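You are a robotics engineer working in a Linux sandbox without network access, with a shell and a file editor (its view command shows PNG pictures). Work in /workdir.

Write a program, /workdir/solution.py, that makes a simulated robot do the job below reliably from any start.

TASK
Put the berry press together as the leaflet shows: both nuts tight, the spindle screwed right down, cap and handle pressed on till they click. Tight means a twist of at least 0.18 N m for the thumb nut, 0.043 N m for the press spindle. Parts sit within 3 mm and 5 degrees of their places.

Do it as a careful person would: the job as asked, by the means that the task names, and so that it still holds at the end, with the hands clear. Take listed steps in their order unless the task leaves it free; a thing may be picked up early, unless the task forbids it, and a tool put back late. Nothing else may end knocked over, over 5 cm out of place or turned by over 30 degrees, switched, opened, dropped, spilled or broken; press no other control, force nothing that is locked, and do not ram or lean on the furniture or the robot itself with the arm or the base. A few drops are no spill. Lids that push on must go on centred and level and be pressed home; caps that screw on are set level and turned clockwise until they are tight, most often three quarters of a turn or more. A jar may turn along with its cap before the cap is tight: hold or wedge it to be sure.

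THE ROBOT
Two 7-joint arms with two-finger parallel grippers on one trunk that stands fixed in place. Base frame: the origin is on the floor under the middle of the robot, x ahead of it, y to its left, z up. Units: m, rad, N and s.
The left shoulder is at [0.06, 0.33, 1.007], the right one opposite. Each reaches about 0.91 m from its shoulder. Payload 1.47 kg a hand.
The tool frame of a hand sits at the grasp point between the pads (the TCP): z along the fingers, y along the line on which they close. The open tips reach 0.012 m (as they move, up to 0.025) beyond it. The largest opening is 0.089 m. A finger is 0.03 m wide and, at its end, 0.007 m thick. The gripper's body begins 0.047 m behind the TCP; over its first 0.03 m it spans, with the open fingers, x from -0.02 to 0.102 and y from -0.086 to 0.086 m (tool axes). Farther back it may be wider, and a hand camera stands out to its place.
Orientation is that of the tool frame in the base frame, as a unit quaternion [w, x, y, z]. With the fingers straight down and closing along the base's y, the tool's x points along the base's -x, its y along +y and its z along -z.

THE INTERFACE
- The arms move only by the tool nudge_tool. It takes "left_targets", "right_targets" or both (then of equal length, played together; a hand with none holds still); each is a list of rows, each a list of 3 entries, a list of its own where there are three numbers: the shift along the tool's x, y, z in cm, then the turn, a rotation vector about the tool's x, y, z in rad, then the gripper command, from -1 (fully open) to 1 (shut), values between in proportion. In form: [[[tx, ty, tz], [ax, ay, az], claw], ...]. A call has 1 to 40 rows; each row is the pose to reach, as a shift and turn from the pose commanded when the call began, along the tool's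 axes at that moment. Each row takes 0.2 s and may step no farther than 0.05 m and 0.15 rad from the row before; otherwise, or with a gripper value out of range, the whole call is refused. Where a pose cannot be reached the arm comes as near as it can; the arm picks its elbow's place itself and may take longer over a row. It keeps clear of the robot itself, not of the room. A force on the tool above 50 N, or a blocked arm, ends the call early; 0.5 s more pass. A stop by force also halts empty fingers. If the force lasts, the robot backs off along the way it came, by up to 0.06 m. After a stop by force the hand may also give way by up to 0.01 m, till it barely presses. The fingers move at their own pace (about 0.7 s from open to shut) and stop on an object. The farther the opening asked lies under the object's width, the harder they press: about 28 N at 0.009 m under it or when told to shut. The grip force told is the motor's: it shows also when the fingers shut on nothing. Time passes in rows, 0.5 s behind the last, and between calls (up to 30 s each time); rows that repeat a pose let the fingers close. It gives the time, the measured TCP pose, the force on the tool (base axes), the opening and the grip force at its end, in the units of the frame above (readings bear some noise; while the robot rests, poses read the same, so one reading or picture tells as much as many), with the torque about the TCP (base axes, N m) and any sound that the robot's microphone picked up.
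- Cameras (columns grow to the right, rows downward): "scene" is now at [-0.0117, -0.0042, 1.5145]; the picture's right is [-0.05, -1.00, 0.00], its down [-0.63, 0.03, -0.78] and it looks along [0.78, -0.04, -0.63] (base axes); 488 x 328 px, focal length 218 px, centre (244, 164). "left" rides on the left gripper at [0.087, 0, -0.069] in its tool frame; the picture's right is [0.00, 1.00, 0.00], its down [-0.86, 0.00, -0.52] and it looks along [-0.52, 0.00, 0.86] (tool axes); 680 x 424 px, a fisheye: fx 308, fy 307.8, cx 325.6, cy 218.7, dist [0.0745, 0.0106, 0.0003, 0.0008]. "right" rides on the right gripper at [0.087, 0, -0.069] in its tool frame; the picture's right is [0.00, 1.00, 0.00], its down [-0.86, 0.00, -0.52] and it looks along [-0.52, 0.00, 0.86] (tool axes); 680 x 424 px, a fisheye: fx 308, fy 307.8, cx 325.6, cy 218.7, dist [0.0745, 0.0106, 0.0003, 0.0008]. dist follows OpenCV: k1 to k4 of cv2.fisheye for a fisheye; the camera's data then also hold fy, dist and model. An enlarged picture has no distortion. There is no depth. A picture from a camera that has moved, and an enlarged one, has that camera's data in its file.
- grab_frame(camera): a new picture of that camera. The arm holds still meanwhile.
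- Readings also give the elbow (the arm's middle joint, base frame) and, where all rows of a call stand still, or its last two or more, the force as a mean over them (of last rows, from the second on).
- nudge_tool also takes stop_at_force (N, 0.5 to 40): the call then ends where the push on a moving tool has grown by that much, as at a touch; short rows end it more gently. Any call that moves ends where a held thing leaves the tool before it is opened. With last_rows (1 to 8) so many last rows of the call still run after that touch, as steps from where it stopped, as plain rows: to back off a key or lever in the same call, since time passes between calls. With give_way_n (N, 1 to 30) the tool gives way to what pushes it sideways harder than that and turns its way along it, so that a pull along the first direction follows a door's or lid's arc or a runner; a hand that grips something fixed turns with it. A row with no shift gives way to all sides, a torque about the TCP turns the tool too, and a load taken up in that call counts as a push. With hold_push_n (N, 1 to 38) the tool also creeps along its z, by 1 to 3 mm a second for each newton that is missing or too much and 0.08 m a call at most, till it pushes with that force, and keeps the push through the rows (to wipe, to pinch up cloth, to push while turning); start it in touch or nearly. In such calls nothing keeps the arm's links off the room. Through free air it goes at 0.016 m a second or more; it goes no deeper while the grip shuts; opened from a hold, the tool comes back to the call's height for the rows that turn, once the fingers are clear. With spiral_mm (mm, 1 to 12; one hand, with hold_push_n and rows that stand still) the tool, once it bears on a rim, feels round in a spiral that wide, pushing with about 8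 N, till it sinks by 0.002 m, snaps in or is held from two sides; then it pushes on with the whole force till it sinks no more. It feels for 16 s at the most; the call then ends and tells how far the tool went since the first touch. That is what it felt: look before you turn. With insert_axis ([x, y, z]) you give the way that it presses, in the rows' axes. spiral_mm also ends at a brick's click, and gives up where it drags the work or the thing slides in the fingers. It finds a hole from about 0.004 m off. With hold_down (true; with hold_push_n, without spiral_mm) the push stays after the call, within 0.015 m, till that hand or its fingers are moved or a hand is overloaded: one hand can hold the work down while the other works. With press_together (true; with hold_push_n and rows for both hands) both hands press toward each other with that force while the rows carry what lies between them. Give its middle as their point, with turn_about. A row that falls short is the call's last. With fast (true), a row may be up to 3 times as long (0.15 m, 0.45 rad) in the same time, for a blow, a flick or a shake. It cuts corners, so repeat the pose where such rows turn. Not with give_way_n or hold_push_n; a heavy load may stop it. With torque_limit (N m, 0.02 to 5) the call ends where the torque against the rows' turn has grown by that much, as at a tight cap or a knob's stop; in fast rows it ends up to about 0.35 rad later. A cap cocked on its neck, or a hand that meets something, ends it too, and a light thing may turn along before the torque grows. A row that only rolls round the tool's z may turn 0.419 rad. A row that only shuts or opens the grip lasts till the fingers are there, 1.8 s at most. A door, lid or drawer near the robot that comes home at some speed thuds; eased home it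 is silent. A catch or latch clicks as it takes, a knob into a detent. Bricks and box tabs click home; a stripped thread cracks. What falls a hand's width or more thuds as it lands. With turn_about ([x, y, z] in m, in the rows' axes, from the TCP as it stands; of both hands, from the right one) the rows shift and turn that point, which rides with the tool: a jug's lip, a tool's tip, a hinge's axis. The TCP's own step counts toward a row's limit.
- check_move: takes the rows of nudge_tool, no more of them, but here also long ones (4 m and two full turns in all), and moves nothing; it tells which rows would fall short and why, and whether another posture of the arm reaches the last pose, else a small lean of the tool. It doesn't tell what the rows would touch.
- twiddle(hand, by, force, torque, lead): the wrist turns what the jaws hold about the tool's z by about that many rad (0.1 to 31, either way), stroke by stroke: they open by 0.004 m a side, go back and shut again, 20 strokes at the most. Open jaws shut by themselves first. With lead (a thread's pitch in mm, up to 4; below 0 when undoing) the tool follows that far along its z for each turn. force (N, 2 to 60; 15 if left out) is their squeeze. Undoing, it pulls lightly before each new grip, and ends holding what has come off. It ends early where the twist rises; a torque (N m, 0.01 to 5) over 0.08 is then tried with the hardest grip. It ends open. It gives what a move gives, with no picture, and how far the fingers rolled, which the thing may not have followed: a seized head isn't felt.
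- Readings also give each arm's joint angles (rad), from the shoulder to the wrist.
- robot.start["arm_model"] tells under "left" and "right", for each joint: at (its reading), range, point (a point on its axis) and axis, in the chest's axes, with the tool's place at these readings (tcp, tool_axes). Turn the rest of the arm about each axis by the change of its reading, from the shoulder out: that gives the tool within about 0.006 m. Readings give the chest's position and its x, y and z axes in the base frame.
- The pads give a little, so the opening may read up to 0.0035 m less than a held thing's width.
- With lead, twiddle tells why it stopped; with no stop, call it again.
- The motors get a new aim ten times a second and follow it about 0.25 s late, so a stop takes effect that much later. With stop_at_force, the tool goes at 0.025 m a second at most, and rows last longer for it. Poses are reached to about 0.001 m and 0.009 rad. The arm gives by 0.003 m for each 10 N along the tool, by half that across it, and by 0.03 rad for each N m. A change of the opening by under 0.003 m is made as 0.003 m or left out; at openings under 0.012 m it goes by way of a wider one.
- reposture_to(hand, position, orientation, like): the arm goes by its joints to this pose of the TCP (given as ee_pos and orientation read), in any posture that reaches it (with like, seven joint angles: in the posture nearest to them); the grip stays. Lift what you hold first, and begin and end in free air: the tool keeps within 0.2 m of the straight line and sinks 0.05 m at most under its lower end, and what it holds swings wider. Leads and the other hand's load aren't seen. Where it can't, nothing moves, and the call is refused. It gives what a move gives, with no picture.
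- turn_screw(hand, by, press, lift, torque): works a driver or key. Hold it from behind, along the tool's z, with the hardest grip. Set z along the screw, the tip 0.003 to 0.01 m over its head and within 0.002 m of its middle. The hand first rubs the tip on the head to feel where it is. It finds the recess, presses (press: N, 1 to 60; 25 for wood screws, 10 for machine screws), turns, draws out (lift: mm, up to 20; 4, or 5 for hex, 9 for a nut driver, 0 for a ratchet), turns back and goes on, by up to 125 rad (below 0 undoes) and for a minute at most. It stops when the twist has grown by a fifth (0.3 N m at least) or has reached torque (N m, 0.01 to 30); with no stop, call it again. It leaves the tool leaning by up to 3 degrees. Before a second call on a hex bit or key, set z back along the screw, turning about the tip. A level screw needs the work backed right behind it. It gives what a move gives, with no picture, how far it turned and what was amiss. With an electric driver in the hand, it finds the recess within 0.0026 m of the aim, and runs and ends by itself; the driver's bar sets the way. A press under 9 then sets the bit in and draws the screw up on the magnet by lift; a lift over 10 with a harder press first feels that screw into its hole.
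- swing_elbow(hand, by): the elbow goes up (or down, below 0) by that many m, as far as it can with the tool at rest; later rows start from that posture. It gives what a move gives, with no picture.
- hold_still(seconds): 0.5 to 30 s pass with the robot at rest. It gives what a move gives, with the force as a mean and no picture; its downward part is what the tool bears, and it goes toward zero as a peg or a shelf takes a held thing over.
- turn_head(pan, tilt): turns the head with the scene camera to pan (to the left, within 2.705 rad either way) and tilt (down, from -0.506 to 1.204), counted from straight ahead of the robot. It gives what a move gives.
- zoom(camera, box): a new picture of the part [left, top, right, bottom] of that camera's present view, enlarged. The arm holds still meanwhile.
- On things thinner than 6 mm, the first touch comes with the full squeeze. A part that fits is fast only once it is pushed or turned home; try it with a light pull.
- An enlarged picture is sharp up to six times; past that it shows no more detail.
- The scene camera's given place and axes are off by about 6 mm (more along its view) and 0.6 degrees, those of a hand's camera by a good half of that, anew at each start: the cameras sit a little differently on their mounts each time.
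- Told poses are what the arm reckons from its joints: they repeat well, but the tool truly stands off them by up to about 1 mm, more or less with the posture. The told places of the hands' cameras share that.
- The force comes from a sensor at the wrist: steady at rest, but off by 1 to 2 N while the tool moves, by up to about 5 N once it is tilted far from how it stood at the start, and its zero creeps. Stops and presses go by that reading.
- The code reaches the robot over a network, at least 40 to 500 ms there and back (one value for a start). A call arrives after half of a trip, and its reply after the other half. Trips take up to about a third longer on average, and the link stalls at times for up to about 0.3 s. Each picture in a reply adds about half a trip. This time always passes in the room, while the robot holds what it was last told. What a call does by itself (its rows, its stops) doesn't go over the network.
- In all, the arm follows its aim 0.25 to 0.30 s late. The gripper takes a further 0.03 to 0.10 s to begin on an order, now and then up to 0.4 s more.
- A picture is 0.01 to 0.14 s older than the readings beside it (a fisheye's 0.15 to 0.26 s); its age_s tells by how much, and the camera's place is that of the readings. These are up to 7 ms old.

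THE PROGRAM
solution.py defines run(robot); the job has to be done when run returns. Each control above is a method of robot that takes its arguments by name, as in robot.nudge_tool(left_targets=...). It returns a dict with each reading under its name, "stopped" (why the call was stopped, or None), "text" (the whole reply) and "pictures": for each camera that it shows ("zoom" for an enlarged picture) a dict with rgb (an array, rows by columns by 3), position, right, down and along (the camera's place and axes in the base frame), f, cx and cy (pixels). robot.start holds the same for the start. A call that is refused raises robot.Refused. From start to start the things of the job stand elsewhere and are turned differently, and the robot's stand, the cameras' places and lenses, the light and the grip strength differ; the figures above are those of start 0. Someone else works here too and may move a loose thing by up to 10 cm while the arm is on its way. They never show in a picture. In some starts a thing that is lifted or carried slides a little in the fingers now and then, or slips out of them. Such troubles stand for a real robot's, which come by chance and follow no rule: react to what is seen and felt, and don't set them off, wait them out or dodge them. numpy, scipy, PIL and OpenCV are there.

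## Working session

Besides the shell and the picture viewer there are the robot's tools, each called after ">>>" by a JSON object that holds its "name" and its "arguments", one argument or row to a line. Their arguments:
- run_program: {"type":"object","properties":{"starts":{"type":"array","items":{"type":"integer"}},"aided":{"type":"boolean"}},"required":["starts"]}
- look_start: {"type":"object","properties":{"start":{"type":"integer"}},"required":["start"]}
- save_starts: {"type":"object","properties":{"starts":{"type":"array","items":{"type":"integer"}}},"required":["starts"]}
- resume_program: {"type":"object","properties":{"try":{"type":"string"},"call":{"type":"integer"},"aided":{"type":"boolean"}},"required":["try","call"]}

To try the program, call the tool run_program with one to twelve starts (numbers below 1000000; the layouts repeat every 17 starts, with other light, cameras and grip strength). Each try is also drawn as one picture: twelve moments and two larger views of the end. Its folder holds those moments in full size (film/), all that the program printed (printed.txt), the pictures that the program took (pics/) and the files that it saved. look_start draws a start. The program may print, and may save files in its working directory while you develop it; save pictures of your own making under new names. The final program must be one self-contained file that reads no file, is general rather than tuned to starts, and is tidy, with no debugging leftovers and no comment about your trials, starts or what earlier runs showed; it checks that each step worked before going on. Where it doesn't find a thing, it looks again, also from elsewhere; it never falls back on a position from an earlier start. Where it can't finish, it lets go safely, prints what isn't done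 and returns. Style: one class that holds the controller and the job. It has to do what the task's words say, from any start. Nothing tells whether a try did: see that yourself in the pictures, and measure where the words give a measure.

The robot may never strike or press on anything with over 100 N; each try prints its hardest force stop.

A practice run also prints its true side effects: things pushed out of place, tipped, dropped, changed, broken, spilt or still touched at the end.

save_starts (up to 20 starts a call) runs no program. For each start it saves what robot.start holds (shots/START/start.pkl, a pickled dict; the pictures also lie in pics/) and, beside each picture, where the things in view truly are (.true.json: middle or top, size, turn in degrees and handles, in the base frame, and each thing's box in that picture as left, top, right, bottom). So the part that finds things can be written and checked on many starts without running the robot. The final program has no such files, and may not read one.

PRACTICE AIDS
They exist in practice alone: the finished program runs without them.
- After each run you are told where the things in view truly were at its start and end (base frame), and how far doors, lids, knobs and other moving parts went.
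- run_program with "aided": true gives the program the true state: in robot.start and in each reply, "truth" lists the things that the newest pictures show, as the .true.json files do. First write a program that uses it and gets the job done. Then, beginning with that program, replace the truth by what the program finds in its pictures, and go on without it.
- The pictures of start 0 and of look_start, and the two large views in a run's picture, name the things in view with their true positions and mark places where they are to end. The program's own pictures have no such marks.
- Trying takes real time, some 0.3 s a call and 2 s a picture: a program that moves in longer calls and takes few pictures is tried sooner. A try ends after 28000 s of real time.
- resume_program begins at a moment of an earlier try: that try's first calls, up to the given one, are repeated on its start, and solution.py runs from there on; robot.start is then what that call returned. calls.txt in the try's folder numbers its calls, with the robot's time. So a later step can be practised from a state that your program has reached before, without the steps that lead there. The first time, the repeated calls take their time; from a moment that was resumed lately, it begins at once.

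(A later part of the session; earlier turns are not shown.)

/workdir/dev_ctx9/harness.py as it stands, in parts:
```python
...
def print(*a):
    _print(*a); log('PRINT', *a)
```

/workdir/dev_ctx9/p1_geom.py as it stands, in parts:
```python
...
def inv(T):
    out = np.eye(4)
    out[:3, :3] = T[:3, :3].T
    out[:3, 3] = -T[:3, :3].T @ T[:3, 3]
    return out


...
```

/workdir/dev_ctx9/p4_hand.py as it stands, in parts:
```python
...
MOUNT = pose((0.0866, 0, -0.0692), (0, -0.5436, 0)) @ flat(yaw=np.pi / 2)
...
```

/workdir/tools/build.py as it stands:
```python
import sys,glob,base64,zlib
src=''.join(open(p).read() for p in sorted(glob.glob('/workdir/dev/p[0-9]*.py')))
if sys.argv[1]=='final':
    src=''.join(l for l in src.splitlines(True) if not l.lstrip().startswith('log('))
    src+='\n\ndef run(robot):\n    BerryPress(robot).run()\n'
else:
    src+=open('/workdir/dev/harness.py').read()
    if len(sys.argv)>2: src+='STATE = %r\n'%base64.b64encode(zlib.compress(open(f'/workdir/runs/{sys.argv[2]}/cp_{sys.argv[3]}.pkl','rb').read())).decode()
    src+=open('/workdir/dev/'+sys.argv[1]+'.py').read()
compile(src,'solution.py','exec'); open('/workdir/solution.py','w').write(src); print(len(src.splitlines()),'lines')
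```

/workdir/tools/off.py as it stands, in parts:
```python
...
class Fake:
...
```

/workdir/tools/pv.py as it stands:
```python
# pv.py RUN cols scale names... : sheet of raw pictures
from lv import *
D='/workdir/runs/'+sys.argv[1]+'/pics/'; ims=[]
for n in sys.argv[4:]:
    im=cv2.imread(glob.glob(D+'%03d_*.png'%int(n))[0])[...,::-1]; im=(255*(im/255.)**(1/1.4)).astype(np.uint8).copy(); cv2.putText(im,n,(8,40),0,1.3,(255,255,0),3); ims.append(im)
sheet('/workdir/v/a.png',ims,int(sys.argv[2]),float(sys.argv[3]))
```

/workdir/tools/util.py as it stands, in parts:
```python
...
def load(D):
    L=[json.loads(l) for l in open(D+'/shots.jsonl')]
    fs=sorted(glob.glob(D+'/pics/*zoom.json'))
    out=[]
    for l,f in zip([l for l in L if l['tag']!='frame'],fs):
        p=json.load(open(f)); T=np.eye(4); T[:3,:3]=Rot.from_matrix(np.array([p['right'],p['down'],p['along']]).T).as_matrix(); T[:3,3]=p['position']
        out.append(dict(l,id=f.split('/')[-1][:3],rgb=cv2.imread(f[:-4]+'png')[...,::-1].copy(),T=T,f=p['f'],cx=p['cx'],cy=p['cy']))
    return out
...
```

View /workdir/v/a.png

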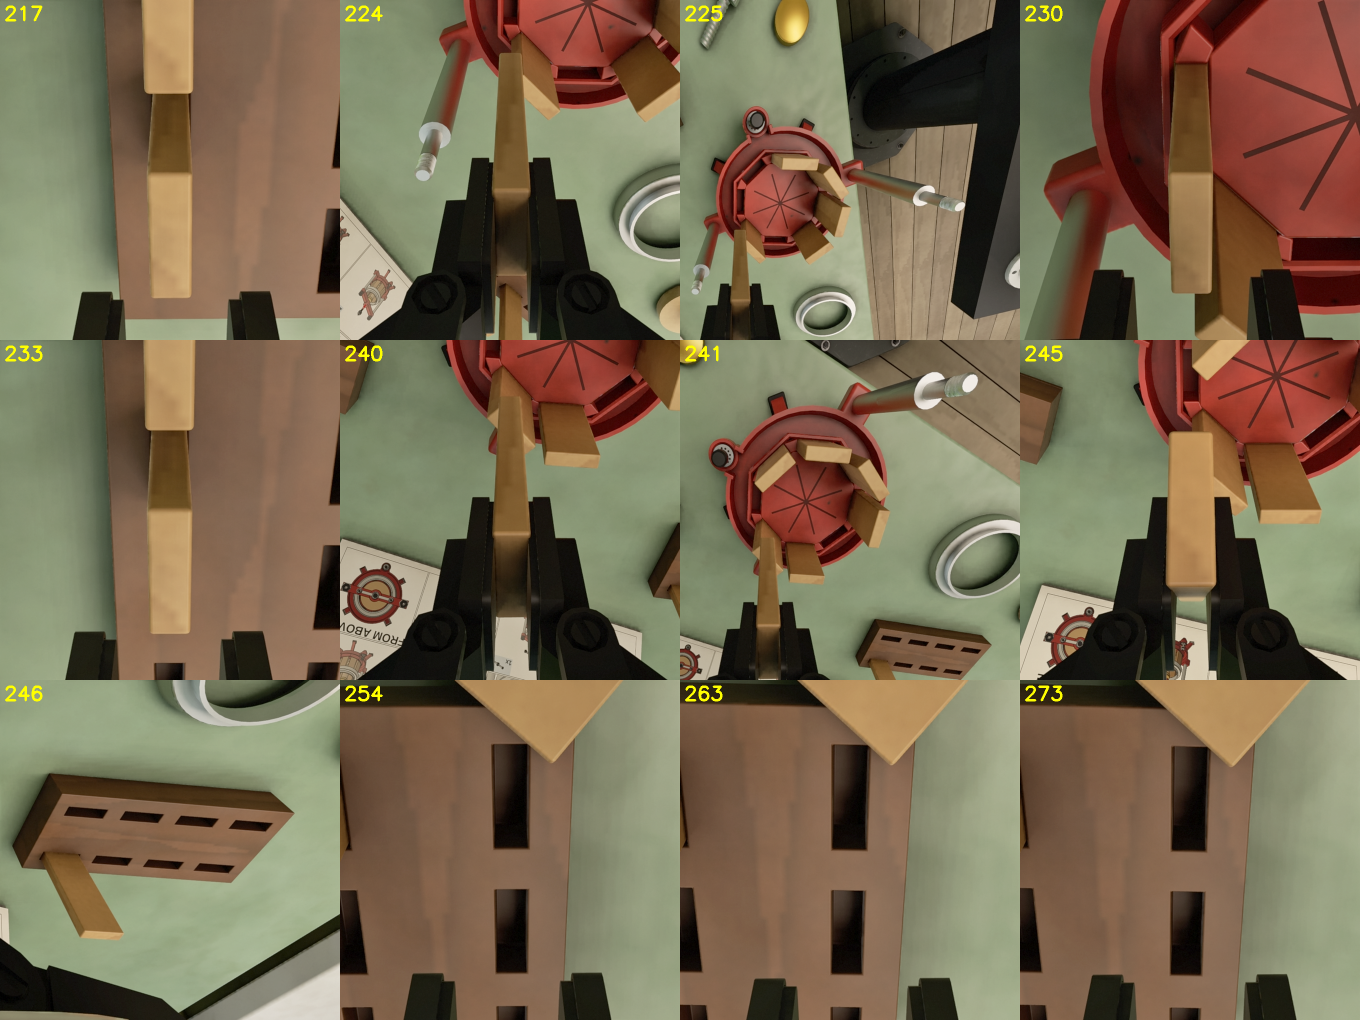

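```bash
cd /workdir && tools/py tools/pv.py 029_start106 4 0.5 315 317 319 321 328 334 335 344 350 351 356 357; ls runs/029_start101/pics | grep png | tail -48 | tr '\n' ' '; awk '{printf "%s:%s:%s ", $1,$2,substr($4,1,2)}' runs/029_start101/calls.txt | grep -o "3[3-9][0-9]:[^ ]* \|4[0-1][0-9]:[^ ]* " | tr -d '\n'
```

```text
407_zoom.png 409_zoom.png 411_zoom.png 413_zoom.png 415_zoom.png 417_zoom.png 422_zoom.png 424_zoom.png 426_zoom.png 428_zoom.png 430_zoom.png 432_zoom.png 436_zoom.png 438_zoom.png 440_zoom.png 442_zoom.png 444_zoom.png 446_zoom.png 450_zoom.png 452_zoom.png 454_zoom.png 456_zoom.png 458_zoom.png 460_zoom.png 462_zoom.png 464_zoom.png 467_zoom.png 471_zoom.png 473_zoom.png 475_zoom.png 477_zoom.png 479_zoom.png 481_zoom.png 484_zoom.png 486_zoom.png 488_zoom.png 492_zoom.png 494_zoom.png 496_zoom.png 498_zoom.png 500_zoom.png 502_zoom.png 506_zoom.png 508_zoom.png 510_zoom.png 512_zoom.png 514_zoom.png 516_zoom.png 330:910.5:zo 331:930.0:nu 332:930.3:zo 333:934.7:nu 334:935.1:zo 335:939.4:nu 336:939.8:zo 337:960.7:nu 338:961.1:zo 339:965.6:nu 340:966.0:zo 341:970.5:nu 342:970.9:zo 343:991.8:nu 344:992.2:zo 345:997.0:nu 346:997.3:zo 347:1001.9:nu 348:1002.2:zo 349:1019.7:nu 350:1023.3:re 351:1026.9:nu 352:1027.3:zo 353:1031.8:nu 354:1032.2:zo 355:1036.7:nu 356:1037.1:zo 357:1061.2:nu 358:1061.5:zo 359:1066.1:nu 360:1066.5:zo 361:1071.2:nu 362:1071.6:zo 363:1096.7:nu 364:1097.1:zo 365:1101.5:nu 366:1101.8:zo 367:1106.4:nu 368:1106.8:zo 369:1127.1:nu 370:1129.7:re 371:1133.4:nu 372:1133.8:zo 373:1138.4:nu 374:1138.8:zo 375:1143.3:nu 376:1143.7:zo 377:1159.2:nu 378:1159.6:zo 379:1164.1:nu 380:1164.5:zo 381:1169.0:nu 382:1169.4:zo 383:1183.8:nu 384:1188.3:nu 385:1188.7:zo 386:1193.2:nu 387:1193.6:zo 388:1198.2:nu 389:1198.5:zo 390:1219.1:nu 391:1219.5:zo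 392:1224.1:nu 393:1224.5:zo 394:1229.0:nu 395:1229.4:zo 396:1247.1:nu 397:1252.0:nu 398:1252.4:zo 399:1256.8:nu 400:1257.2:zo 401:1261.5:nu 402:1261.9:zo 403:1282.5:nu 404:1282.9:zo 405:1287.5:nu 406:1287.8:zo 407:1292.4:nu 408:1292.8:zo 409:1312.5:nu 410:1312.9:zo 411:1317.5:nu 412:1317.8:zo 413:1322.4:nu 414:1322.8:zo 415:1338.9:nu 416:1342.5:re 417:1346.0:nu 418:1346.4:zo 419:1350.9:nu 
```

View /workdir/v/a.png

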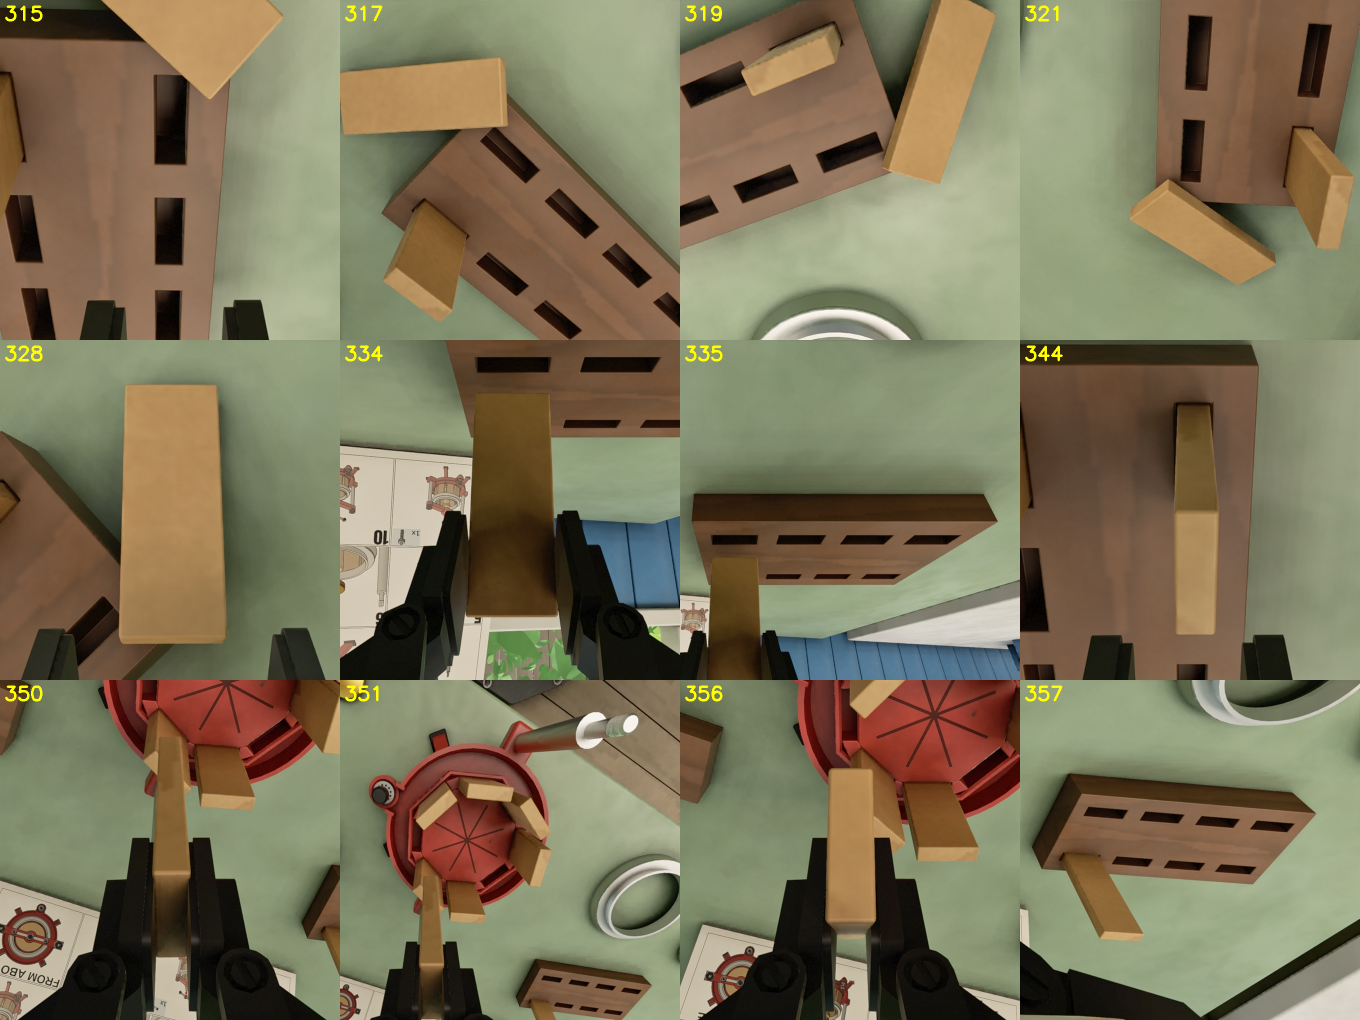

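```bash
cd /workdir && cp solution.py final_candidate_b.txt && python3 tools/build.py e11 && ls runs/029_start101/pics | grep png | awk -F_ '$1>300 && $1<400{printf "%s ",$1}'; awk '{printf "%s:%s:%s ", $1,$2,substr($4,1,2)}' runs/029_start101/calls.txt | grep -o " 2[5-9][0-9]:[^ ]*\| 3[0-2][0-9]:[^ ]*" | tr -d '\n'
```

```text
2114 lines
302 307 314 315 320 324 330 331 347 354 355 370 372 374 376 379 381 383 385 387 389 392 394 396  250:548.0:nu 251:549.7:nu 252:551.2:nu 253:554.3:nu 254:554.7:ch 255:556.0:nu 256:556.4:zo 257:564.0:nu 258:564.3:zo 259:568.9:nu 260:569.2:zo 261:573.8:nu 262:574.2:zo 263:592.7:nu 264:595.6:nu 265:596.0:ch 266:602.5:nu 267:602.9:zo 268:604.7:nu 269:606.8:nu 270:608.8:nu 271:611.5:nu 272:619.0:nu 273:619.4:zo 274:620.3:zo 275:622.4:nu 276:627.9:nu 277:629.4:nu 278:631.1:nu 279:631.5:zo 280:632.1:ch 281:637.3:nu 282:637.7:zo 283:640.6:nu 284:642.9:nu 285:644.4:nu 286:647.1:nu 287:651.2:nu 288:651.6:zo 289:652.4:zo 290:654.4:nu 291:656.8:nu 292:722.4:tw 293:785.1:tw 294:817.8:tw 295:819.5:nu 296:820.9:nu 297:822.4:nu 298:824.8:nu 299:826.2:nu 300:826.6:ch 301:830.9:nu 302:831.3:zo 303:834.3:nu 304:836.6:nu 305:838.1:nu 306:840.8:nu 307:842.7:nu 308:847.2:nu 309:847.6:zo 310:848.4:zo 311:850.5:nu 312:852.8:nu 313:873.5:tw 314:875.2:nu 315:877.1:nu 316:878.6:nu 317:881.6:nu 318:883.3:nu 319:884.8:nu 320:887.9:nu 321:891.8:nu 322:892.2:ch 323:895.7:nu 324:896.1:zo 325:900.8:nu 326:901.1:zo 327:905.5:nu 328:905.8:zo 329:910.2:nu
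```

>>> {"name": "run_program", "arguments": {
  "starts": [106,101],
  "aided": false
}}

```text
start 106: the program ran to its end; ended at 1211 s after 435 calls; force stops 1, the hardest at 50 N; side effects: none; picture: runs/030_start106/film.png
truly, at the start (base frame, m): press pan middle [0.58, 0.037, 0.851], turned -2.0 degrees; spout sieve middle [0.8, -0.37, 0.76], turned 168.0 degrees; oak stave middle [0.634, 0.417, 0.793], turned -75.0 degrees; oak stave middle [0.647, 0.367, 0.793], turned -75.0 degrees; oak stave middle [0.661, 0.317, 0.793], turned -75.0 degrees; oak stave middle [0.674, 0.266, 0.793], turned -75.0 degrees; oak stave middle [0.692, 0.433, 0.793], turned -75.0 degrees; oak stave middle [0.705, 0.382, 0.793], turned -75.0 degrees; oak stave middle [0.719, 0.332, 0.793], turned -75.0 degrees; oak stave middle [0.732, 0.282, 0.793], turned -75.0 degrees; basket hoop middle [0.496, 0.296, 0.754], turned 74.0 degrees; press ram middle [0.505, 0.482, 0.791], turned 15.0 degrees; press yoke middle [0.878, -0.299, 0.753], turned -12.0 degrees; thrust cap middle [0.446, -0.181, 0.746], turned -73.0 degrees; thumb nut middle [0.741, -0.211, 0.748], turned 126.0 degrees; thumb nut middle [0.655, -0.278, 0.748], turned 172.0 degrees
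truly, at the end (base frame, m): press pan middle [0.528, -0.007, 0.851], turned -1.0 degrees; spout sieve middle [0.526, -0.093, 0.804], turned -148.0 degrees; oak stave middle [0.506, -0.043, 0.839], turned -23.0 degrees; oak stave middle [0.477, -0.014, 0.839], turned -68.0 degrees; oak stave middle [0.579, 0.028, 0.839], turned -68.0 degrees; oak stave middle [0.508, 0.058, 0.839], turned 22.0 degrees; oak stave middle [0.477, 0.028, 0.839], turned -113.0 degrees; oak stave middle [0.578, -0.015, 0.839], turned -113.0 degrees; oak stave middle [0.548, -0.044, 0.839], turned -159.0 degrees; oak stave middle [0.55, 0.058, 0.839], turned -24.0 degrees; basket hoop middle [0.527, 0.006, 0.887], turned 42.0 degrees; press ram middle [0.528, 0.007, 0.863], turned -30.0 degrees; press yoke middle [0.528, 0.007, 0.943], turned -1.0 degrees; thrust cap middle [0.528, 0.007, 0.912], turned -58.0 degrees; thumb nut middle [0.428, 0.008, 0.958], turned 174.0 degrees; thumb nut middle [0.628, 0.005, 0.958], turned -127.0 degrees
Trouble: the spindle is not where it was seen
ALL DONE
t 1211 calls 435 cpu 77

start 101: the program ran to its end; ended at 1308 s after 395 calls; force stops 0; side effects: none; picture: runs/030_start101/film.png
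truly, at the start (base frame, m): press pan middle [0.591, -0.028, 0.851], turned -84.0 degrees; spout sieve middle [0.751, -0.154, 0.76], turned -46.0 degrees; oak stave middle [0.628, 0.314, 0.793], turned -96.0 degrees; oak stave middle [0.622, 0.262, 0.793], turned -96.0 degrees; oak stave middle [0.617, 0.21, 0.793], turned -96.0 degrees; oak stave middle [0.611, 0.159, 0.793], turned -96.0 degrees; oak stave middle [0.688, 0.307, 0.793], turned -96.0 degrees; oak stave middle [0.682, 0.256, 0.793], turned -96.0 degrees; oak stave middle [0.677, 0.204, 0.793], turned -96.0 degrees; oak stave middle [0.671, 0.152, 0.793], turned -96.0 degrees; basket hoop middle [0.476, 0.228, 0.754], turned -148.0 degrees; press ram middle [0.456, 0.421, 0.791], turned 153.0 degrees; press yoke middle [0.693, -0.291, 0.753], turned -87.0 degrees; thrust cap middle [0.419, -0.232, 0.746], turned -144.0 degrees; thumb nut middle [0.589, -0.352, 0.748], turned 4.0 degrees; thumb nut middle [0.454, -0.392, 0.748], turned -31.0 degrees
truly, at the end (base frame, m): press pan middle [0.537, -0.009, 0.851], turned -83.0 degrees; spout sieve middle [0.452, -0.019, 0.804], turned -24.0 degrees; oak stave middle [0.535, -0.06, 0.839], turned 164.0 degrees; oak stave middle [0.565, 0.045, 0.839], turned -15.0 degrees; oak stave middle [0.598, 0.02, 0.839], turned -61.0 degrees; oak stave middle [0.523, 0.041, 0.839], turned 29.0 degrees; oak stave middle [0.497, 0.008, 0.839], turned 74.0 degrees; oak stave middle [0.577, -0.055, 0.839], turned 29.0 degrees; oak stave middle [0.603, -0.022, 0.839], turned 75.0 degrees; oak stave middle [0.502, -0.034, 0.839], turned 120.0 degrees; basket hoop middle [0.55, -0.007, 0.887], turned -172.0 degrees; press ram middle [0.55, -0.008, 0.863], turned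 100.0 degrees; press yoke middle [0.551, -0.008, 0.943], turned -83.0 degrees; thrust cap middle [0.55, -0.008, 0.912], turned -121.0 degrees; thumb nut middle [0.562, -0.107, 0.958], turned 23.0 degrees; thumb nut middle [0.538, 0.092, 0.958], turned 30.0 degrees
ALL DONE
t 1308 calls 395 cpu 77
```

```bash
cd /workdir && cat > /tmp/t.py <<'EOF'
from off import *
for run,ns in ('029_start106',(224,225,230,233,240,241,245,246,254,350,351,356,357)),('029_start101',(314,315,320,324,330,331,347,354,355,370,372)):
  for n in ns:
    j=json.load(open(glob.glob(f'/workdir/runs/{run}/pics/{n:03d}_*.json')[0]))
    R=np.array([j['right'],j['down'],j['along']]).T; C=np.eye(4); C[:3,:3]=R; C[:3,3]=j['position']; T=C@inv(MOUNT)
    print(run[-3:],n,j.get('camera'),(T[:3,3]*1000).round(1),'x',T[:3,0].round(2),'z',T[:3,2].round(2))
EOF
tools/py /tmp/t.py; grep -n "force on the tool\|STOP" runs/030_start106/log.txt | grep -v asked | cut -c1-260
cat > solution.py <<'EOF'
def run(robot):
    print(robot.start["text"][:1500])
    robot.turn_head(pan=0.1, tilt=0.9)
    robot.zoom(camera="scene", box=[170, 80, 330, 240])
    robot.grab_frame(camera="left")
    robot.grab_frame(camera="right")
EOF
```

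```text
106 224 None [ 577.9  -11.2 1027.5] x [-0.37 -0.93  0.  ] z [-0. -0. -1.]
106 225 None [ 577.9  -11.1 1027.5] x [-0.37 -0.93  0.  ] z [-0.   -0.01 -1.  ]
106 230 None [572.4 -23.5 943.8] x [-0.4  -0.92  0.01] z [-0.   -0.01 -1.  ]
106 233 None [718.3 332.5 905.5] x [ 0.26 -0.97  0.  ] z [-0. -0. -1.]
106 240 None [ 550.7  -33.5 1024.8] x [-0.9  -0.44 -0.01] z [ 0.01 -0.   -1.  ]
106 241 None [ 550.8  -33.4 1025. ] x [-0.9  -0.44 -0.01] z [ 0.01 -0.   -1.  ]
106 245 None [543.2 -52.6 986.2] x [-0.93 -0.37  0.  ] z [-0. -0. -1.]
106 246 None [543.3 -52.3 986. ] x [-0.93 -0.37  0.  ] z [-0. -0. -1.]
106 254 None [674.9 267.  906.3] x [ 0.26 -0.97  0.  ] z [-0. -0. -1.]
106 350 None [ 550.5  -32.8 1026.6] x [-0.89 -0.45 -0.  ] z [ 0.  0. -1.]
106 351 None [ 550.4  -32.7 1026.6] x [-0.89 -0.45 -0.  ] z [ 0.  0. -1.]
106 356 None [543.3 -51.5 989.4] x [-0.93 -0.37  0.  ] z [-0. -0. -1.]
106 357 None [543.3 -51.5 989.2] x [-0.93 -0.37  0.  ] z [-0. -0. -1.]
101 314 None [ 547.7   -7.8 1005. ] x [-0.13  0.99 -0.  ] z [ 0. -0. -1.]
101 315 None [ 547.8   -7.8 1004.8] x [-0.13  0.99 -0.  ] z [ 0. -0. -1.]
101 320 None [ 551.4   -7.7 1007. ] x [-0.11  0.99  0.  ] z [ 0.  0. -1.]
101 324 None [ 588.  -353.4  829. ] x [1.   0.07 0.  ] z [ 0. -0. -1.]
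101 330 None [ 563.5 -109.9 1009.3] x [ 0.8   0.59 -0.  ] z [-0.  0. -1.]
101 331 None [ 563.5 -109.9 1009.3] x [ 0.8   0.59 -0.  ] z [-0.  0. -1.]
101 347 None [ 453.3 -392.5  829.1] x [ 0.85 -0.52  0.  ] z [-0. -0. -1.]
101 354 None [ 540.5   92.6 1007.3] x [ 0.8  0.6 -0. ] z [-0. -0. -1.]
101 355 None [ 540.6   92.6 1007.4] x [ 0.8  0.6 -0. ] z [-0. -0. -1.]
101 370 None [ 538.7   93.6 1033.3] x [ 0.11 -0.99  0.  ] z [-0. -0. -1.]
101 372 None [ 538.6   93.7 1056.4] x [-0.78 -0.63  0.05] z [-0.04 -0.03 -1.  ]
150:  #89 t=210 nudge_tool left n=2  pos [503.9, -51.1, 829.4] F [-0.5, 0.0, 0.0] M [-0.04, -0.06, 0.01] op 12.8 q 1.3 0.6 -0.7 1.7 0.5 1.0 0.0 STOP row 2 (left hand): the force on the tool passed its limit at 50 N (the readings are from after the stop)
```

```bash
cd /workdir && cat dev/p4_hand.py
```

```text
# ---------------------------------------------------------------- the hand and the arm

SHOULDERS = dict(left=np.array([0.06, 0.33, 1.007]), right=np.array([0.06, -0.33, 1.007]))
OTHER = dict(left="right", right="left")
UPPER_ARM, FOREARM, WRIST_BACK, WRIST_ASIDE = 0.2977, 0.3512, 0.2467, 0.076
WIDEST, ROOM = 0.0888, 0.009
DOWN = pose(turn=(np.pi, 0, 0))
MOUNT = pose((0.0866, 0, -0.0692), (0, -0.5436, 0)) @ flat(yaw=np.pi / 2)


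def upright(position, yaw, lean=(0, 0)):
    """A tool pose with the fingers down; they lean toward the level vector lean, by its length."""
    return moved(flat(*position, yaw) @ DOWN, turn=(lean[1], -lean[0], 0))


def bearing(hand, point):
    return np.arctan2(point[1] - SHOULDERS[hand][1], point[0] - SHOULDERS[hand][0])


def coordinates(hand, T, roll=0.0):
    """Position, yaw and lean of a tool pose; the yaw is counted as the wrist would get there."""
    turn = swing(-UP, T[:3, 2])
    yaw = yaw_of(pose(turn=-turn) @ T @ DOWN)
    middle = bearing(hand, T[:3, 3]) + roll
    return np.array([*T[:3, 3], middle + wrap(yaw - middle), -turn[1], turn[0]])


def fingertip(opening):
    """How far the fingers reach beyond the TCP."""
    return np.interp(opening, [0, 0.022, 0.045, 0.067, 0.089], [0.0245, 0.025, 0.0237, 0.0196, 0.0122])


def finger_solids(opening):
    gap, tip = opening / 2 / MM, fingertip(opening) / MM
    sections = [(gap, gap + 7.2, tip - 18, tip), (gap, gap + 12, tip - 40, tip - 18),
                (gap + 2, gap + 18, tip - 52, tip - 36), (gap + 8, gap + 32, -52, tip - 50), (0, gap + 43, -80, -47)]
    return [slab(15, (outer - inner) / 2, z0, z1, at(0, side * (inner + outer) / 2))
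            for inner, outer, z0, z1 in sections for side in (1, -1)] + [slab(21, 52, -77, -47)]


HAND_BODY = [slab(36, 54, -150, -72), slab(12, 17, -125, -75, at(-42)), slab(21, 25, -80, -47, at(83)),
             slab(25, 25, -105, -62, at(87)), slab(25, 15, -135, -90, at(55)), tube(56, -300, -150)]


def wrist_point(hand, T):
    flange = T[:3, 3] - WRIST_BACK * T[:3, 2]
    inward = SHOULDERS[hand] - flange
    return flange + WRIST_ASIDE * unit(inward - T[:3, 2] * (inward @ T[:3, 2]))


def stretch(hand, T):
    """The distance from shoulder to wrist as a share of the arm's length."""
    return norm(wrist_point(hand, T) - SHOULDERS[hand]) / (UPPER_ARM + FOREARM)


def forearm_solid(hand, T):
    """The forearm in the base frame, for an elbow that is about halfway up."""
    wrist = wrist_point(hand, T)
    length = min(norm(wrist - SHOULDERS[hand]), UPPER_ARM + FOREARM)
    way = unit(SHOULDERS[hand] - wrist)
    bend = np.arccos(np.clip((length ** 2 + FOREARM ** 2 - UPPER_ARM ** 2) / (2 * length * FOREARM), -1, 1))
    return tube(55, -60, FOREARM / MM, 0, pose(wrist, swing(UP, unit(way + 0.5 * np.tan(bend) * unit(UP - way * way[2])))))


def backed(T, length):
    """The tool drawn back along its fingers."""
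    return moved(T, -length * T[:3, 2])


def drawn_in(hand, T, most=0.975):
    """The pose moved toward the shoulder, on the level, until the arm reaches it."""
    for _ in range(60):
        if stretch(hand, T) <= most:
            break
        T = moved(T, -0.005 * heading(bearing(hand, T[:3, 3])))
    return T


def strain(hand, poses, opening, table, rise=0.04, most_lean=1.1):
    """How awkward each of a stack of tool poses, and rising from it, is for the arm; infinite where it won't do."""
    place, across, along = poses[:, :3, 3], poses[:, :3, 0], poses[:, :3, 2]
    lean = np.arccos(np.clip(-along[:, 2], -1, 1))
    inward = SHOULDERS[hand] - place + WRIST_BACK * along
    outward = -unit(inward - along * (inward * along).sum(1, keepdims=True))
    level = unit((place - SHOULDERS[hand]) * [1, 1, 0])
    ahead = level + (along - UP) * (level * along).sum(1, keepdims=True) / np.minimum(along[:, 2:] - 1, -0.1)
    roll = np.arccos(np.clip((across * ahead).sum(1), -1, 1))
    spans = [np.linalg.norm(inward + WRIST_ASIDE * outward - shift, axis=1) for shift in (0, UP * rise, -rise * along)]
    reach = np.max(spans, axis=0) / (UPPER_ARM + FOREARM)
    camera = place[:, 2] + 0.104 * across[:, 2] - 0.047 * along[:, 2] - 0.025 * np.abs(poses[:, 2, 1])
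    tips = place[:, 2] + fingertip(opening) * along[:, 2] - np.abs(poses[:, 2, :2]) @ [0.015, opening / 2 + 0.007]
    able = (lean < most_lean) & (roll < 2.8) & (reach < 0.988) & (camera > table + 0.007) & (tips > table + 0.7 * MM)
    return np.where(able, 0.7 * lean + 0.5 * lean ** 2 + 0.08 * roll ** 2 + 8 * np.maximum(reach - 0.93, 0), np.inf)


@functools.cache
def grips(kind, final):
    """Grips on a part: the tool's pose in the part's frame, the width held, and a cost.

    A leaning finger gets down to a low part only with its corner, so the spot may lie off the pad's middle."""
    found = []
    for number, (spot, width, depth) in enumerate(HOLDS[kind][:1] if final else HOLDS[kind]):
        most, tip = LEANS.get(kind, 0) if final else 180, fingertip(width * MM) / MM
        offsets = [(0, depth)]
        if not final:
            offsets += [(0, tip - 6), (0, tip - 3.5)] + [(side * aside, tip - back) for side in (1, -1)
                                                         for aside, back in ((6, 9), (10, 6.5), (10, 4.5), (12, 3))]
        for degrees, side, (aside, deep) in itertools.product(range(-most, most + 1, 10), (0, 180), offsets):
            found.append((spot @ tipped(degrees, side) @ DOWN @ at(-aside, 0, -deep), width * MM,
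                          0.5 * number + 0.02 * abs(aside) + 0.02 * abs(deep - depth) + 0.02 * abs(degrees) * final))
    return [(grip, width, cost) for grip, width, cost in found
            if distance(apply(inv(grip), surface(kind)[:, :3]), finger_solids(width + 3 * MM) + HAND_BODY).min() > 0]


@functools.cache
def hand_skin(opening):
    return skin(finger_solids(opening) + HAND_BODY[:5], 6 * MM)[:, :3]


def meeting(kind, giver, first, width, table):
    """How the other hand can take over a part from the grip first, to hold it from above.

    Gives that hand's grip and its width, and the part's pose as they meet; None if the hands would collide."""
    giving = placed(finger_solids(width) + finger_solids(width + ROOM) + HAND_BODY, first)
    across = unit(SHOULDERS[OTHER[giver]] - SHOULDERS[giver])
    (spot, span, depth), best = HOLDS[kind][0], (np.inf, None)
    for shallower, turn, side in itertools.product((0, 4), turned(EYE, SYMMETRY[kind], 30), (0, 180)):
        second = turn @ spot @ at(degrees=side) @ DOWN @ at(z=-depth - shallower)
        level = pose(turn=swing(unit(first[:3, 2] - second[:3, 2]), across))
        poses = np.array([pose((0.5, 0, table + 0.4), across * roll) @ level for roll in np.radians(range(0, 360, 15))])
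        costs = strain(giver, poses @ first, 0, table, 0, 1.7) + strain(OTHER[giver], poses @ second, 0, table, 0, 1.7)
        if costs.min() + 0.1 * shallower < best[0]:
            swept = [apply(backed(second, back), hand_skin(span * MM + ROOM)) for back in (0, 0.02, 0.04)]
            if distance(np.vstack([*swept, apply(second, hand_skin(span * MM))]), giving).min() > 2.5 * MM:
                best = costs.min() + 0.1 * shallower, (second, span * MM, poses[costs.argmin()])
    return best[1]
```

>>> {"name": "resume_program", "arguments": {
  "try": "029_start106",
  "call": 209
}}

```text
start 106: the program ran to its end; ended at 411 s after 4 calls; force stops 0; side effects: press stave7 is still touched; picture: runs/031_start106/film.png
truly, at the start (base frame, m): press pan middle [0.58, 0.037, 0.851], turned -2.0 degrees; spout sieve middle [0.8, -0.37, 0.76], turned 168.0 degrees; oak stave middle [0.634, 0.417, 0.793], turned -75.0 degrees; oak stave middle [0.647, 0.367, 0.793], turned -75.0 degrees; oak stave middle [0.661, 0.317, 0.793], turned -75.0 degrees; oak stave middle [0.674, 0.266, 0.793], turned -75.0 degrees; oak stave middle [0.692, 0.433, 0.793], turned -75.0 degrees; oak stave middle [0.705, 0.382, 0.793], turned -75.0 degrees; oak stave middle [0.719, 0.332, 0.793], turned -75.0 degrees; oak stave middle [0.732, 0.282, 0.793], turned -75.0 degrees; basket hoop middle [0.496, 0.296, 0.754], turned 74.0 degrees; press ram middle [0.505, 0.482, 0.791], turned 15.0 degrees; press yoke middle [0.878, -0.299, 0.753], turned -12.0 degrees; thrust cap middle [0.446, -0.181, 0.746], turned -73.0 degrees; thumb nut middle [0.741, -0.211, 0.748], turned 126.0 degrees; thumb nut middle [0.655, -0.278, 0.748], turned 172.0 degrees
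truly, at the end (base frame, m): press pan middle [0.523, -0.015, 0.851], turned -1.0 degrees; spout sieve middle [0.522, -0.102, 0.805], turned -147.0 degrees; oak stave middle [0.502, -0.053, 0.84], turned -23.0 degrees; oak stave middle [0.472, -0.022, 0.84], turned -68.0 degrees; oak stave middle [0.574, 0.018, 0.839], turned -68.0 degrees; oak stave middle [0.503, 0.049, 0.84], turned 22.0 degrees; oak stave middle [0.473, 0.02, 0.84], turned -113.0 degrees; oak stave middle [0.579, -0.024, 0.84], turned -113.0 degrees; oak stave middle [0.536, -0.058, 0.908], turned -159.0 degrees; oak stave middle [0.732, 0.282, 0.793], turned -75.0 degrees; basket hoop middle [0.496, 0.296, 0.754], turned 74.0 degrees; press ram middle [0.505, 0.482, 0.791], turned 15.0 degrees; press yoke middle [0.878, -0.299, 0.753], turned -12.0 degrees; thrust cap middle [0.446, -0.181, 0.746], turned -73.0 degrees; thumb nut middle [0.741, -0.211, 0.748], turned 126.0 degrees; thumb nut middle [0.655, -0.278, 0.748], turned 172.0 degrees
t: 409.1
left_ee_pos: [0.5327, -0.0601, 0.9327]
left_orientation: [-0.003, -0.186, 0.983, -0.001]
left_ft_force: [-19.6, -0.3, 16.9]
left_torque: [0.34, 0.15, 0.38]
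left_opening: 0.0099
left_grip_force: 27.9
left_joint angles: [3.021, -1.152, -1.595, 1.351, -1.148, 1.639, -1.529]
left_elbow: [0.3328, 0.3101, 1.1252]
right_ee_pos: [0.4192, -0.4611, 1.0982]
right_orientation: [0.002, 1.0, 0.0, -0.001]
right_ft_force: [-0.2, -0.4, -0.4]
right_torque: [0.07, -0.02, 0.0]
right_opening: 0.0269
right_grip_force: 0.0
right_joint angles: [-0.026, -0.33, -0.262, 1.986, -0.087, 1.475, -0.267]
right_elbow: [0.0129, -0.3419, 1.3008]
left joints allow a turn about the tool's z of: [1.571, -4.712]
chest position: [-0.0008, -0.0002, 1.007]
chest axes: [[1.0, 0.0, 0.0008], [0.0, 1.0, 0.0], [-0.0008, 0.0, 1.0]]
head pan, tilt: [0.204, 0.894]
```

```bash
cd /workdir && cat > /tmp/t.py <<'EOF'
from off import *
m=Fake(0).start['arm_model']
for h in m:
    if h in('left','right'):
        js=m[h]['joints'] if 'joints' in m[h] else m[h]
        print(h,str(m[h])[:1400])
EOF
tools/py /tmp/t.py; awk '/===== put stave 5/{f=1} /===== put the hoop/{f=0} f' runs/030_start106/log.txt | grep "=====\|^  #.*nudge" | sed 's/nudge_tool //; s/ F .* op [-0-9.]* / /; s/{.*}//' | cut -c1-120
```

```text
left {'at': [-1.0081, -0.26896, 0.12008, 2.08549, 0.03281, 1.32296, 2.24257], 'range': [[-3.05433, 3.05433], [-2.02458, 2.05949], [-3.05433, 3.05433], [-0.05236, 3.15905], [-3.05433, 3.05433], [-1.65806, 3.10669], [-3.05433, 3.05433]], 'point': [[0.06, 0.33, 0.0], [0.06, 0.33, 0.0], [0.0185, 0.2641, 0.2825], [0.0506, 0.3033, 0.2963], [0.2707, 0.5768, 0.2875], [0.2707, 0.5768, 0.2875], [0.318, 0.6363, 0.1906]], 'axis': [[0.0, 0.0, -1.0], [-0.8458, 0.5334, 0.0], [0.1417, 0.2248, -0.964], [-0.7781, 0.6273, 0.0319], [-0.6025, -0.7597, 0.2449], [-0.7835, 0.6214, 0.0], [-0.0003, -0.0004, 1.0]], 'slides': [False, False, False, False, False, False, False], 'tcp': [0.318, 0.6364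, 0.0408], 'tool_axes': [[-1.0, -0.0012, -0.0003], [-0.0012, 1.0, 0.0004], [0.0003, 0.0004, -1.0]]}
right {'at': [1.03463, -0.41905, -0.37036, 2.06263, -0.148, 1.47253, -2.43107], 'range': [[-3.05433, 3.05433], [-2.02458, 2.05949], [-3.05433, 3.05433], [-0.05236, 3.15905], [-3.05433, 3.05433], [-1.65806, 3.10669], [-3.05433, 3.05433]], 'point': [[0.06, -0.33, 0.0], [0.06, -0.33, 0.0], [-0.0009, -0.4325, 0.2677], [0.0383, -0.4038, 0.2876], [0.3103, -0.1859, 0.3306], [0.3103, -0.1859, 0.3306], [0.368, -0.1363, 0.2336]], 'axis': [[0.0, 0.0, 1.0], [-0.8597, 0.5108, 0.0], [-0.2078, -0.3498, 0.9135], [-0.6325, 0.7605, 0.1473], [0.7559, 0.6475, -0.0972], [-0.6505, 0.7595, 0.0006], [0.0004, 0.001, -1.0]], 'slides': [False, False, False, False, False, False, False], 'tcp': [0.3681, -0.1362, 0.0838], 'tool_axes': [[-1.0, 0.0024, -0.0004], [0.0024, 1.0, 0.001], [0.0004, 0.001, -1.0]]}
===== put stave 5 in
  #170 t=338 left n=14  pos [691.8, 433.9, 906.4] q 2.3 -1.0 -1.9 1.2 -0.9 1.5 -1.0
  #172 t=340 left n=3  pos [691.9, 433.0, 877.8] q 2.3 -1.0 -1.9 1.3 -1.0 1.4 -1.0
  #173 t=341 left n=6  pos [692.2, 432.3, 848.4] q 2.3 -1.1 -2.0 1.3 -1.0 1.3 -1.0
  #174 t=343 left n=2  pos [692.1, 432.4, 848.8] q 2.3 -1.1 -2.0 1.3 -1.0 1.3 -1.0
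  #175 t=345 left n=9  pos [692.3, 431.6, 888.3] q 2.3 -1.0 -2.0 1.3 -0.9 1.4 -1.0
  #176 t=350 left n=21  pos [478.4, 28.4, 931.9] q 2.6 -0.7 -1.7 1.9 -0.8 1.3 -0.8
  #179 t=352 left n=4  pos [477.8, 29.2, 922.7] q 2.6 -0.7 -1.7 1.9 -0.8 1.3 -0.8
  #180 t=356 left n=19  pos [477.6, 28.3, 893.5] q 2.6 -0.8 -1.7 1.9 -0.8 1.2 -0.8 STOP row 18 (left hand): asked
  #181 t=357 left n=2  pos [477.6, 28.3, 893.5] q 2.6 -0.8 -1.7 1.9 -0.8 1.2 -0.8
  #182 t=359 left n=4  pos [477.6, 27.9, 943.6] q 2.6 -0.7 -1.6 1.9 -0.8 1.3 -0.8
===== put stave 6 in
  #185 t=362 left n=11  pos [703.7, 384.5, 906.2] q 2.4 -1.0 -2.0 1.2 -0.9 1.4 -1.0
  #187 t=364 left n=3  pos [705.8, 381.5, 878.1] q 2.4 -1.0 -2.0 1.3 -0.9 1.4 -1.0
  #188 t=366 left n=7  pos [704.8, 382.5, 847.4] q 2.4 -1.1 -2.0 1.3 -0.9 1.3 -0.9
  #189 t=367 left n=2  pos [704.8, 382.3, 847.2] q 2.4 -1.1 -2.0 1.3 -0.9 1.3 -0.9
  #190 t=369 left n=9  pos [704.4, 382.0, 887.6] q 2.4 -1.0 -2.0 1.2 -0.9 1.4 -1.0
  #191 t=373 left n=20  pos [580.8, -9.4, 1027.2] q 3.1 -1.0 -1.6 1.1 -1.1 1.8 -0.9
  #194 t=377 left n=13  pos [578.4, -12.1, 921.3] q 2.9 -1.2 -1.6 1.3 -1.2 1.6 -0.9
  #195 t=380 left n=19  pos [579.1, -13.4, 903.9] q 2.9 -1.2 -1.6 1.4 -1.2 1.6 -0.8 STOP row 11 (left hand): asked
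  #196 t=382 left n=11  pos [578.6, -13.7, 893.3] q 2.9 -1.2 -1.6 1.4 -1.2 1.6 -0.8 STOP row 10 (left hand): asked
  #197 t=384 left n=2  pos [578.3, -12.8, 893.6] q 2.9 -1.2 -1.6 1.4 -1.2 1.6 -0.8
  #198 t=385 left n=4  pos [578.4, -12.6, 943.4] q 3.0 -1.1 -1.6 1.3 -1.1 1.6 -0.9
===== put stave 7 in
  #201 t=390 left n=17  pos [717.2, 333.1, 908.5] q 2.5 -1.2 -1.7 1.1 -1.2 1.6 -0.8
  #203 t=391 left n=3  pos [718.6, 331.2, 877.2] q 2.5 -1.2 -1.7 1.2 -1.2 1.6 -0.8
  #204 t=393 left n=6  pos [718.8, 333.3, 848.2] q 2.5 -1.3 -1.8 1.2 -1.2 1.5 -0.8
  #205 t=394 left n=2  pos [718.8, 332.8, 848.2] q 2.5 -1.3 -1.8 1.2 -1.2 1.5 -0.8
  #206 t=397 left n=9  pos [719.5, 332.3, 889.0] q 2.5 -1.2 -1.7 1.1 -1.2 1.6 -0.8
  #207 t=401 left n=21  pos [551.0, -32.9, 1027.6] q 3.1 -1.0 -1.6 1.2 -1.0 1.8 -1.6
  #210 t=406 left n=14  pos [549.1, -44.5, 923.0] q 3.0 -1.1 -1.7 1.4 -1.1 1.6 -1.6
  #211 t=410 left n=20  pos [549.1, -43.9, 894.3] q 3.0 -1.1 -1.7 1.4 -1.1 1.5 -1.6 STOP row 17 (left hand): asked
  #212 t=411 left n=2  pos [549.1, -43.9, 894.3] q 3.0 -1.1 -1.7 1.4 -1.1 1.5 -1.6
  #213 t=413 left n=4  pos [549.4, -44.0, 944.7] q 3.0 -1.1 -1.7 1.3 -1.1 1.6 -1.6
===== put stave 8 in
  #216 t=414 left n=21  pos [548.9, -43.1, 1001.6] q 3.1 -1.0 -1.6 1.2 -1.0 1.7 -1.6
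  #218 t=420 left n=22  pos [729.5, 300.2, 875.5] q 2.4 -1.3 -1.7 1.3 -0.9 1.3 -0.9
  #219 t=422 left n=7  pos [732.8, 288.3, 846.8] q 2.4 -1.3 -1.8 1.3 -1.0 1.2 -0.9
  #220 t=423 left n=2  pos [732.7, 288.4, 847.5] q 2.4 -1.3 -1.8 1.3 -1.0 1.2 -0.9
  #221 t=426 left n=9  pos [732.9, 288.5, 887.2] q 2.4 -1.2 -1.7 1.2 -0.9 1.3 -0.9
  #222 t=429 left n=12  pos [544.9, 59.4, 932.9] q 2.3 -0.7 -1.6 2.1 -1.0 0.9 0.8
  #225 t=431 left n=4  pos [545.6, 59.1, 923.8] q 2.4 -0.7 -1.7 2.1 -1.0 0.9 0.8
  #226 t=433 left n=20  pos [544.9, 58.0, 911.4] q 2.4 -0.7 -1.7 2.1 -1.0 0.8 0.8 STOP row 9 (left hand): asked
  #227 t=434 left n=14  pos [545.0, 58.0, 911.3] q 2.4 -0.7 -1.7 2.1 -1.0 0.8 0.8 STOP row 3 (left hand): asked
  #228 t=436 left n=5  pos [545.9, 58.7, 932.3] q 2.4 -0.7 -1.7 2.0 -1.0 0.9 0.8
  #229 t=437 left n=2  pos [545.5, 58.7, 934.2] q 2.4 -0.7 -1.7 2.0 -1.0 0.9 0.8
  #232 t=439 left n=4  pos [545.1, 58.6, 923.1] q 2.4 -0.7 -1.7 2.1 -1.0 0.9 0.8
  #233 t=443 left n=19  pos [545.5, 59.5, 893.1] q 2.4 -0.7 -1.8 2.1 -1.1 0.8 0.8 STOP row 18 (left hand): asked
  #234 t=444 left n=2  pos [545.5, 59.5, 893.1] q 2.4 -0.7 -1.8 2.1 -1.1 0.8 0.8
  #235 t=446 left n=4  pos [530.0, 65.8, 940.1] q 2.3 -0.6 -1.6 2.1 -1.0 0.9 0.8
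```

>>> {"name": "resume_program", "arguments": {
  "try": "029_start106",
  "call": 208
}}

```text
start 106: the program ran to its end; ended at 407 s after 4 calls; force stops 0; side effects: press stave7 is still touched; picture: runs/032_start106/film.png
truly, at the start (base frame, m): press pan middle [0.58, 0.037, 0.851], turned -2.0 degrees; spout sieve middle [0.8, -0.37, 0.76], turned 168.0 degrees; oak stave middle [0.634, 0.417, 0.793], turned -75.0 degrees; oak stave middle [0.647, 0.367, 0.793], turned -75.0 degrees; oak stave middle [0.661, 0.317, 0.793], turned -75.0 degrees; oak stave middle [0.674, 0.266, 0.793], turned -75.0 degrees; oak stave middle [0.692, 0.433, 0.793], turned -75.0 degrees; oak stave middle [0.705, 0.382, 0.793], turned -75.0 degrees; oak stave middle [0.719, 0.332, 0.793], turned -75.0 degrees; oak stave middle [0.732, 0.282, 0.793], turned -75.0 degrees; basket hoop middle [0.496, 0.296, 0.754], turned 74.0 degrees; press ram middle [0.505, 0.482, 0.791], turned 15.0 degrees; press yoke middle [0.878, -0.299, 0.753], turned -12.0 degrees; thrust cap middle [0.446, -0.181, 0.746], turned -73.0 degrees; thumb nut middle [0.741, -0.211, 0.748], turned 126.0 degrees; thumb nut middle [0.655, -0.278, 0.748], turned 172.0 degrees
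truly, at the end (base frame, m): press pan middle [0.523, -0.015, 0.851], turned -1.0 degrees; spout sieve middle [0.522, -0.102, 0.804], turned -147.0 degrees; oak stave middle [0.501, -0.053, 0.839], turned -23.0 degrees; oak stave middle [0.472, -0.022, 0.839], turned -68.0 degrees; oak stave middle [0.574, 0.018, 0.839], turned -69.0 degrees; oak stave middle [0.503, 0.049, 0.839], turned 22.0 degrees; oak stave middle [0.473, 0.02, 0.839], turned -113.0 degrees; oak stave middle [0.573, -0.024, 0.839], turned -113.0 degrees; oak stave middle [0.552, -0.033, 0.972], turned -154.0 degrees; oak stave middle [0.732, 0.282, 0.793], turned -75.0 degrees; basket hoop middle [0.496, 0.296, 0.754], turned 74.0 degrees; press ram middle [0.505, 0.482, 0.791], turned 15.0 degrees; press yoke middle [0.878, -0.299, 0.753], turned -12.0 degrees; thrust cap middle [0.446, -0.181, 0.746], turned -73.0 degrees; thumb nut middle [0.741, -0.211, 0.748], turned 126.0 degrees; thumb nut middle [0.655, -0.278, 0.748], turned 172.0 degrees
1.66 times; it has an f, cx and cy of its own
```

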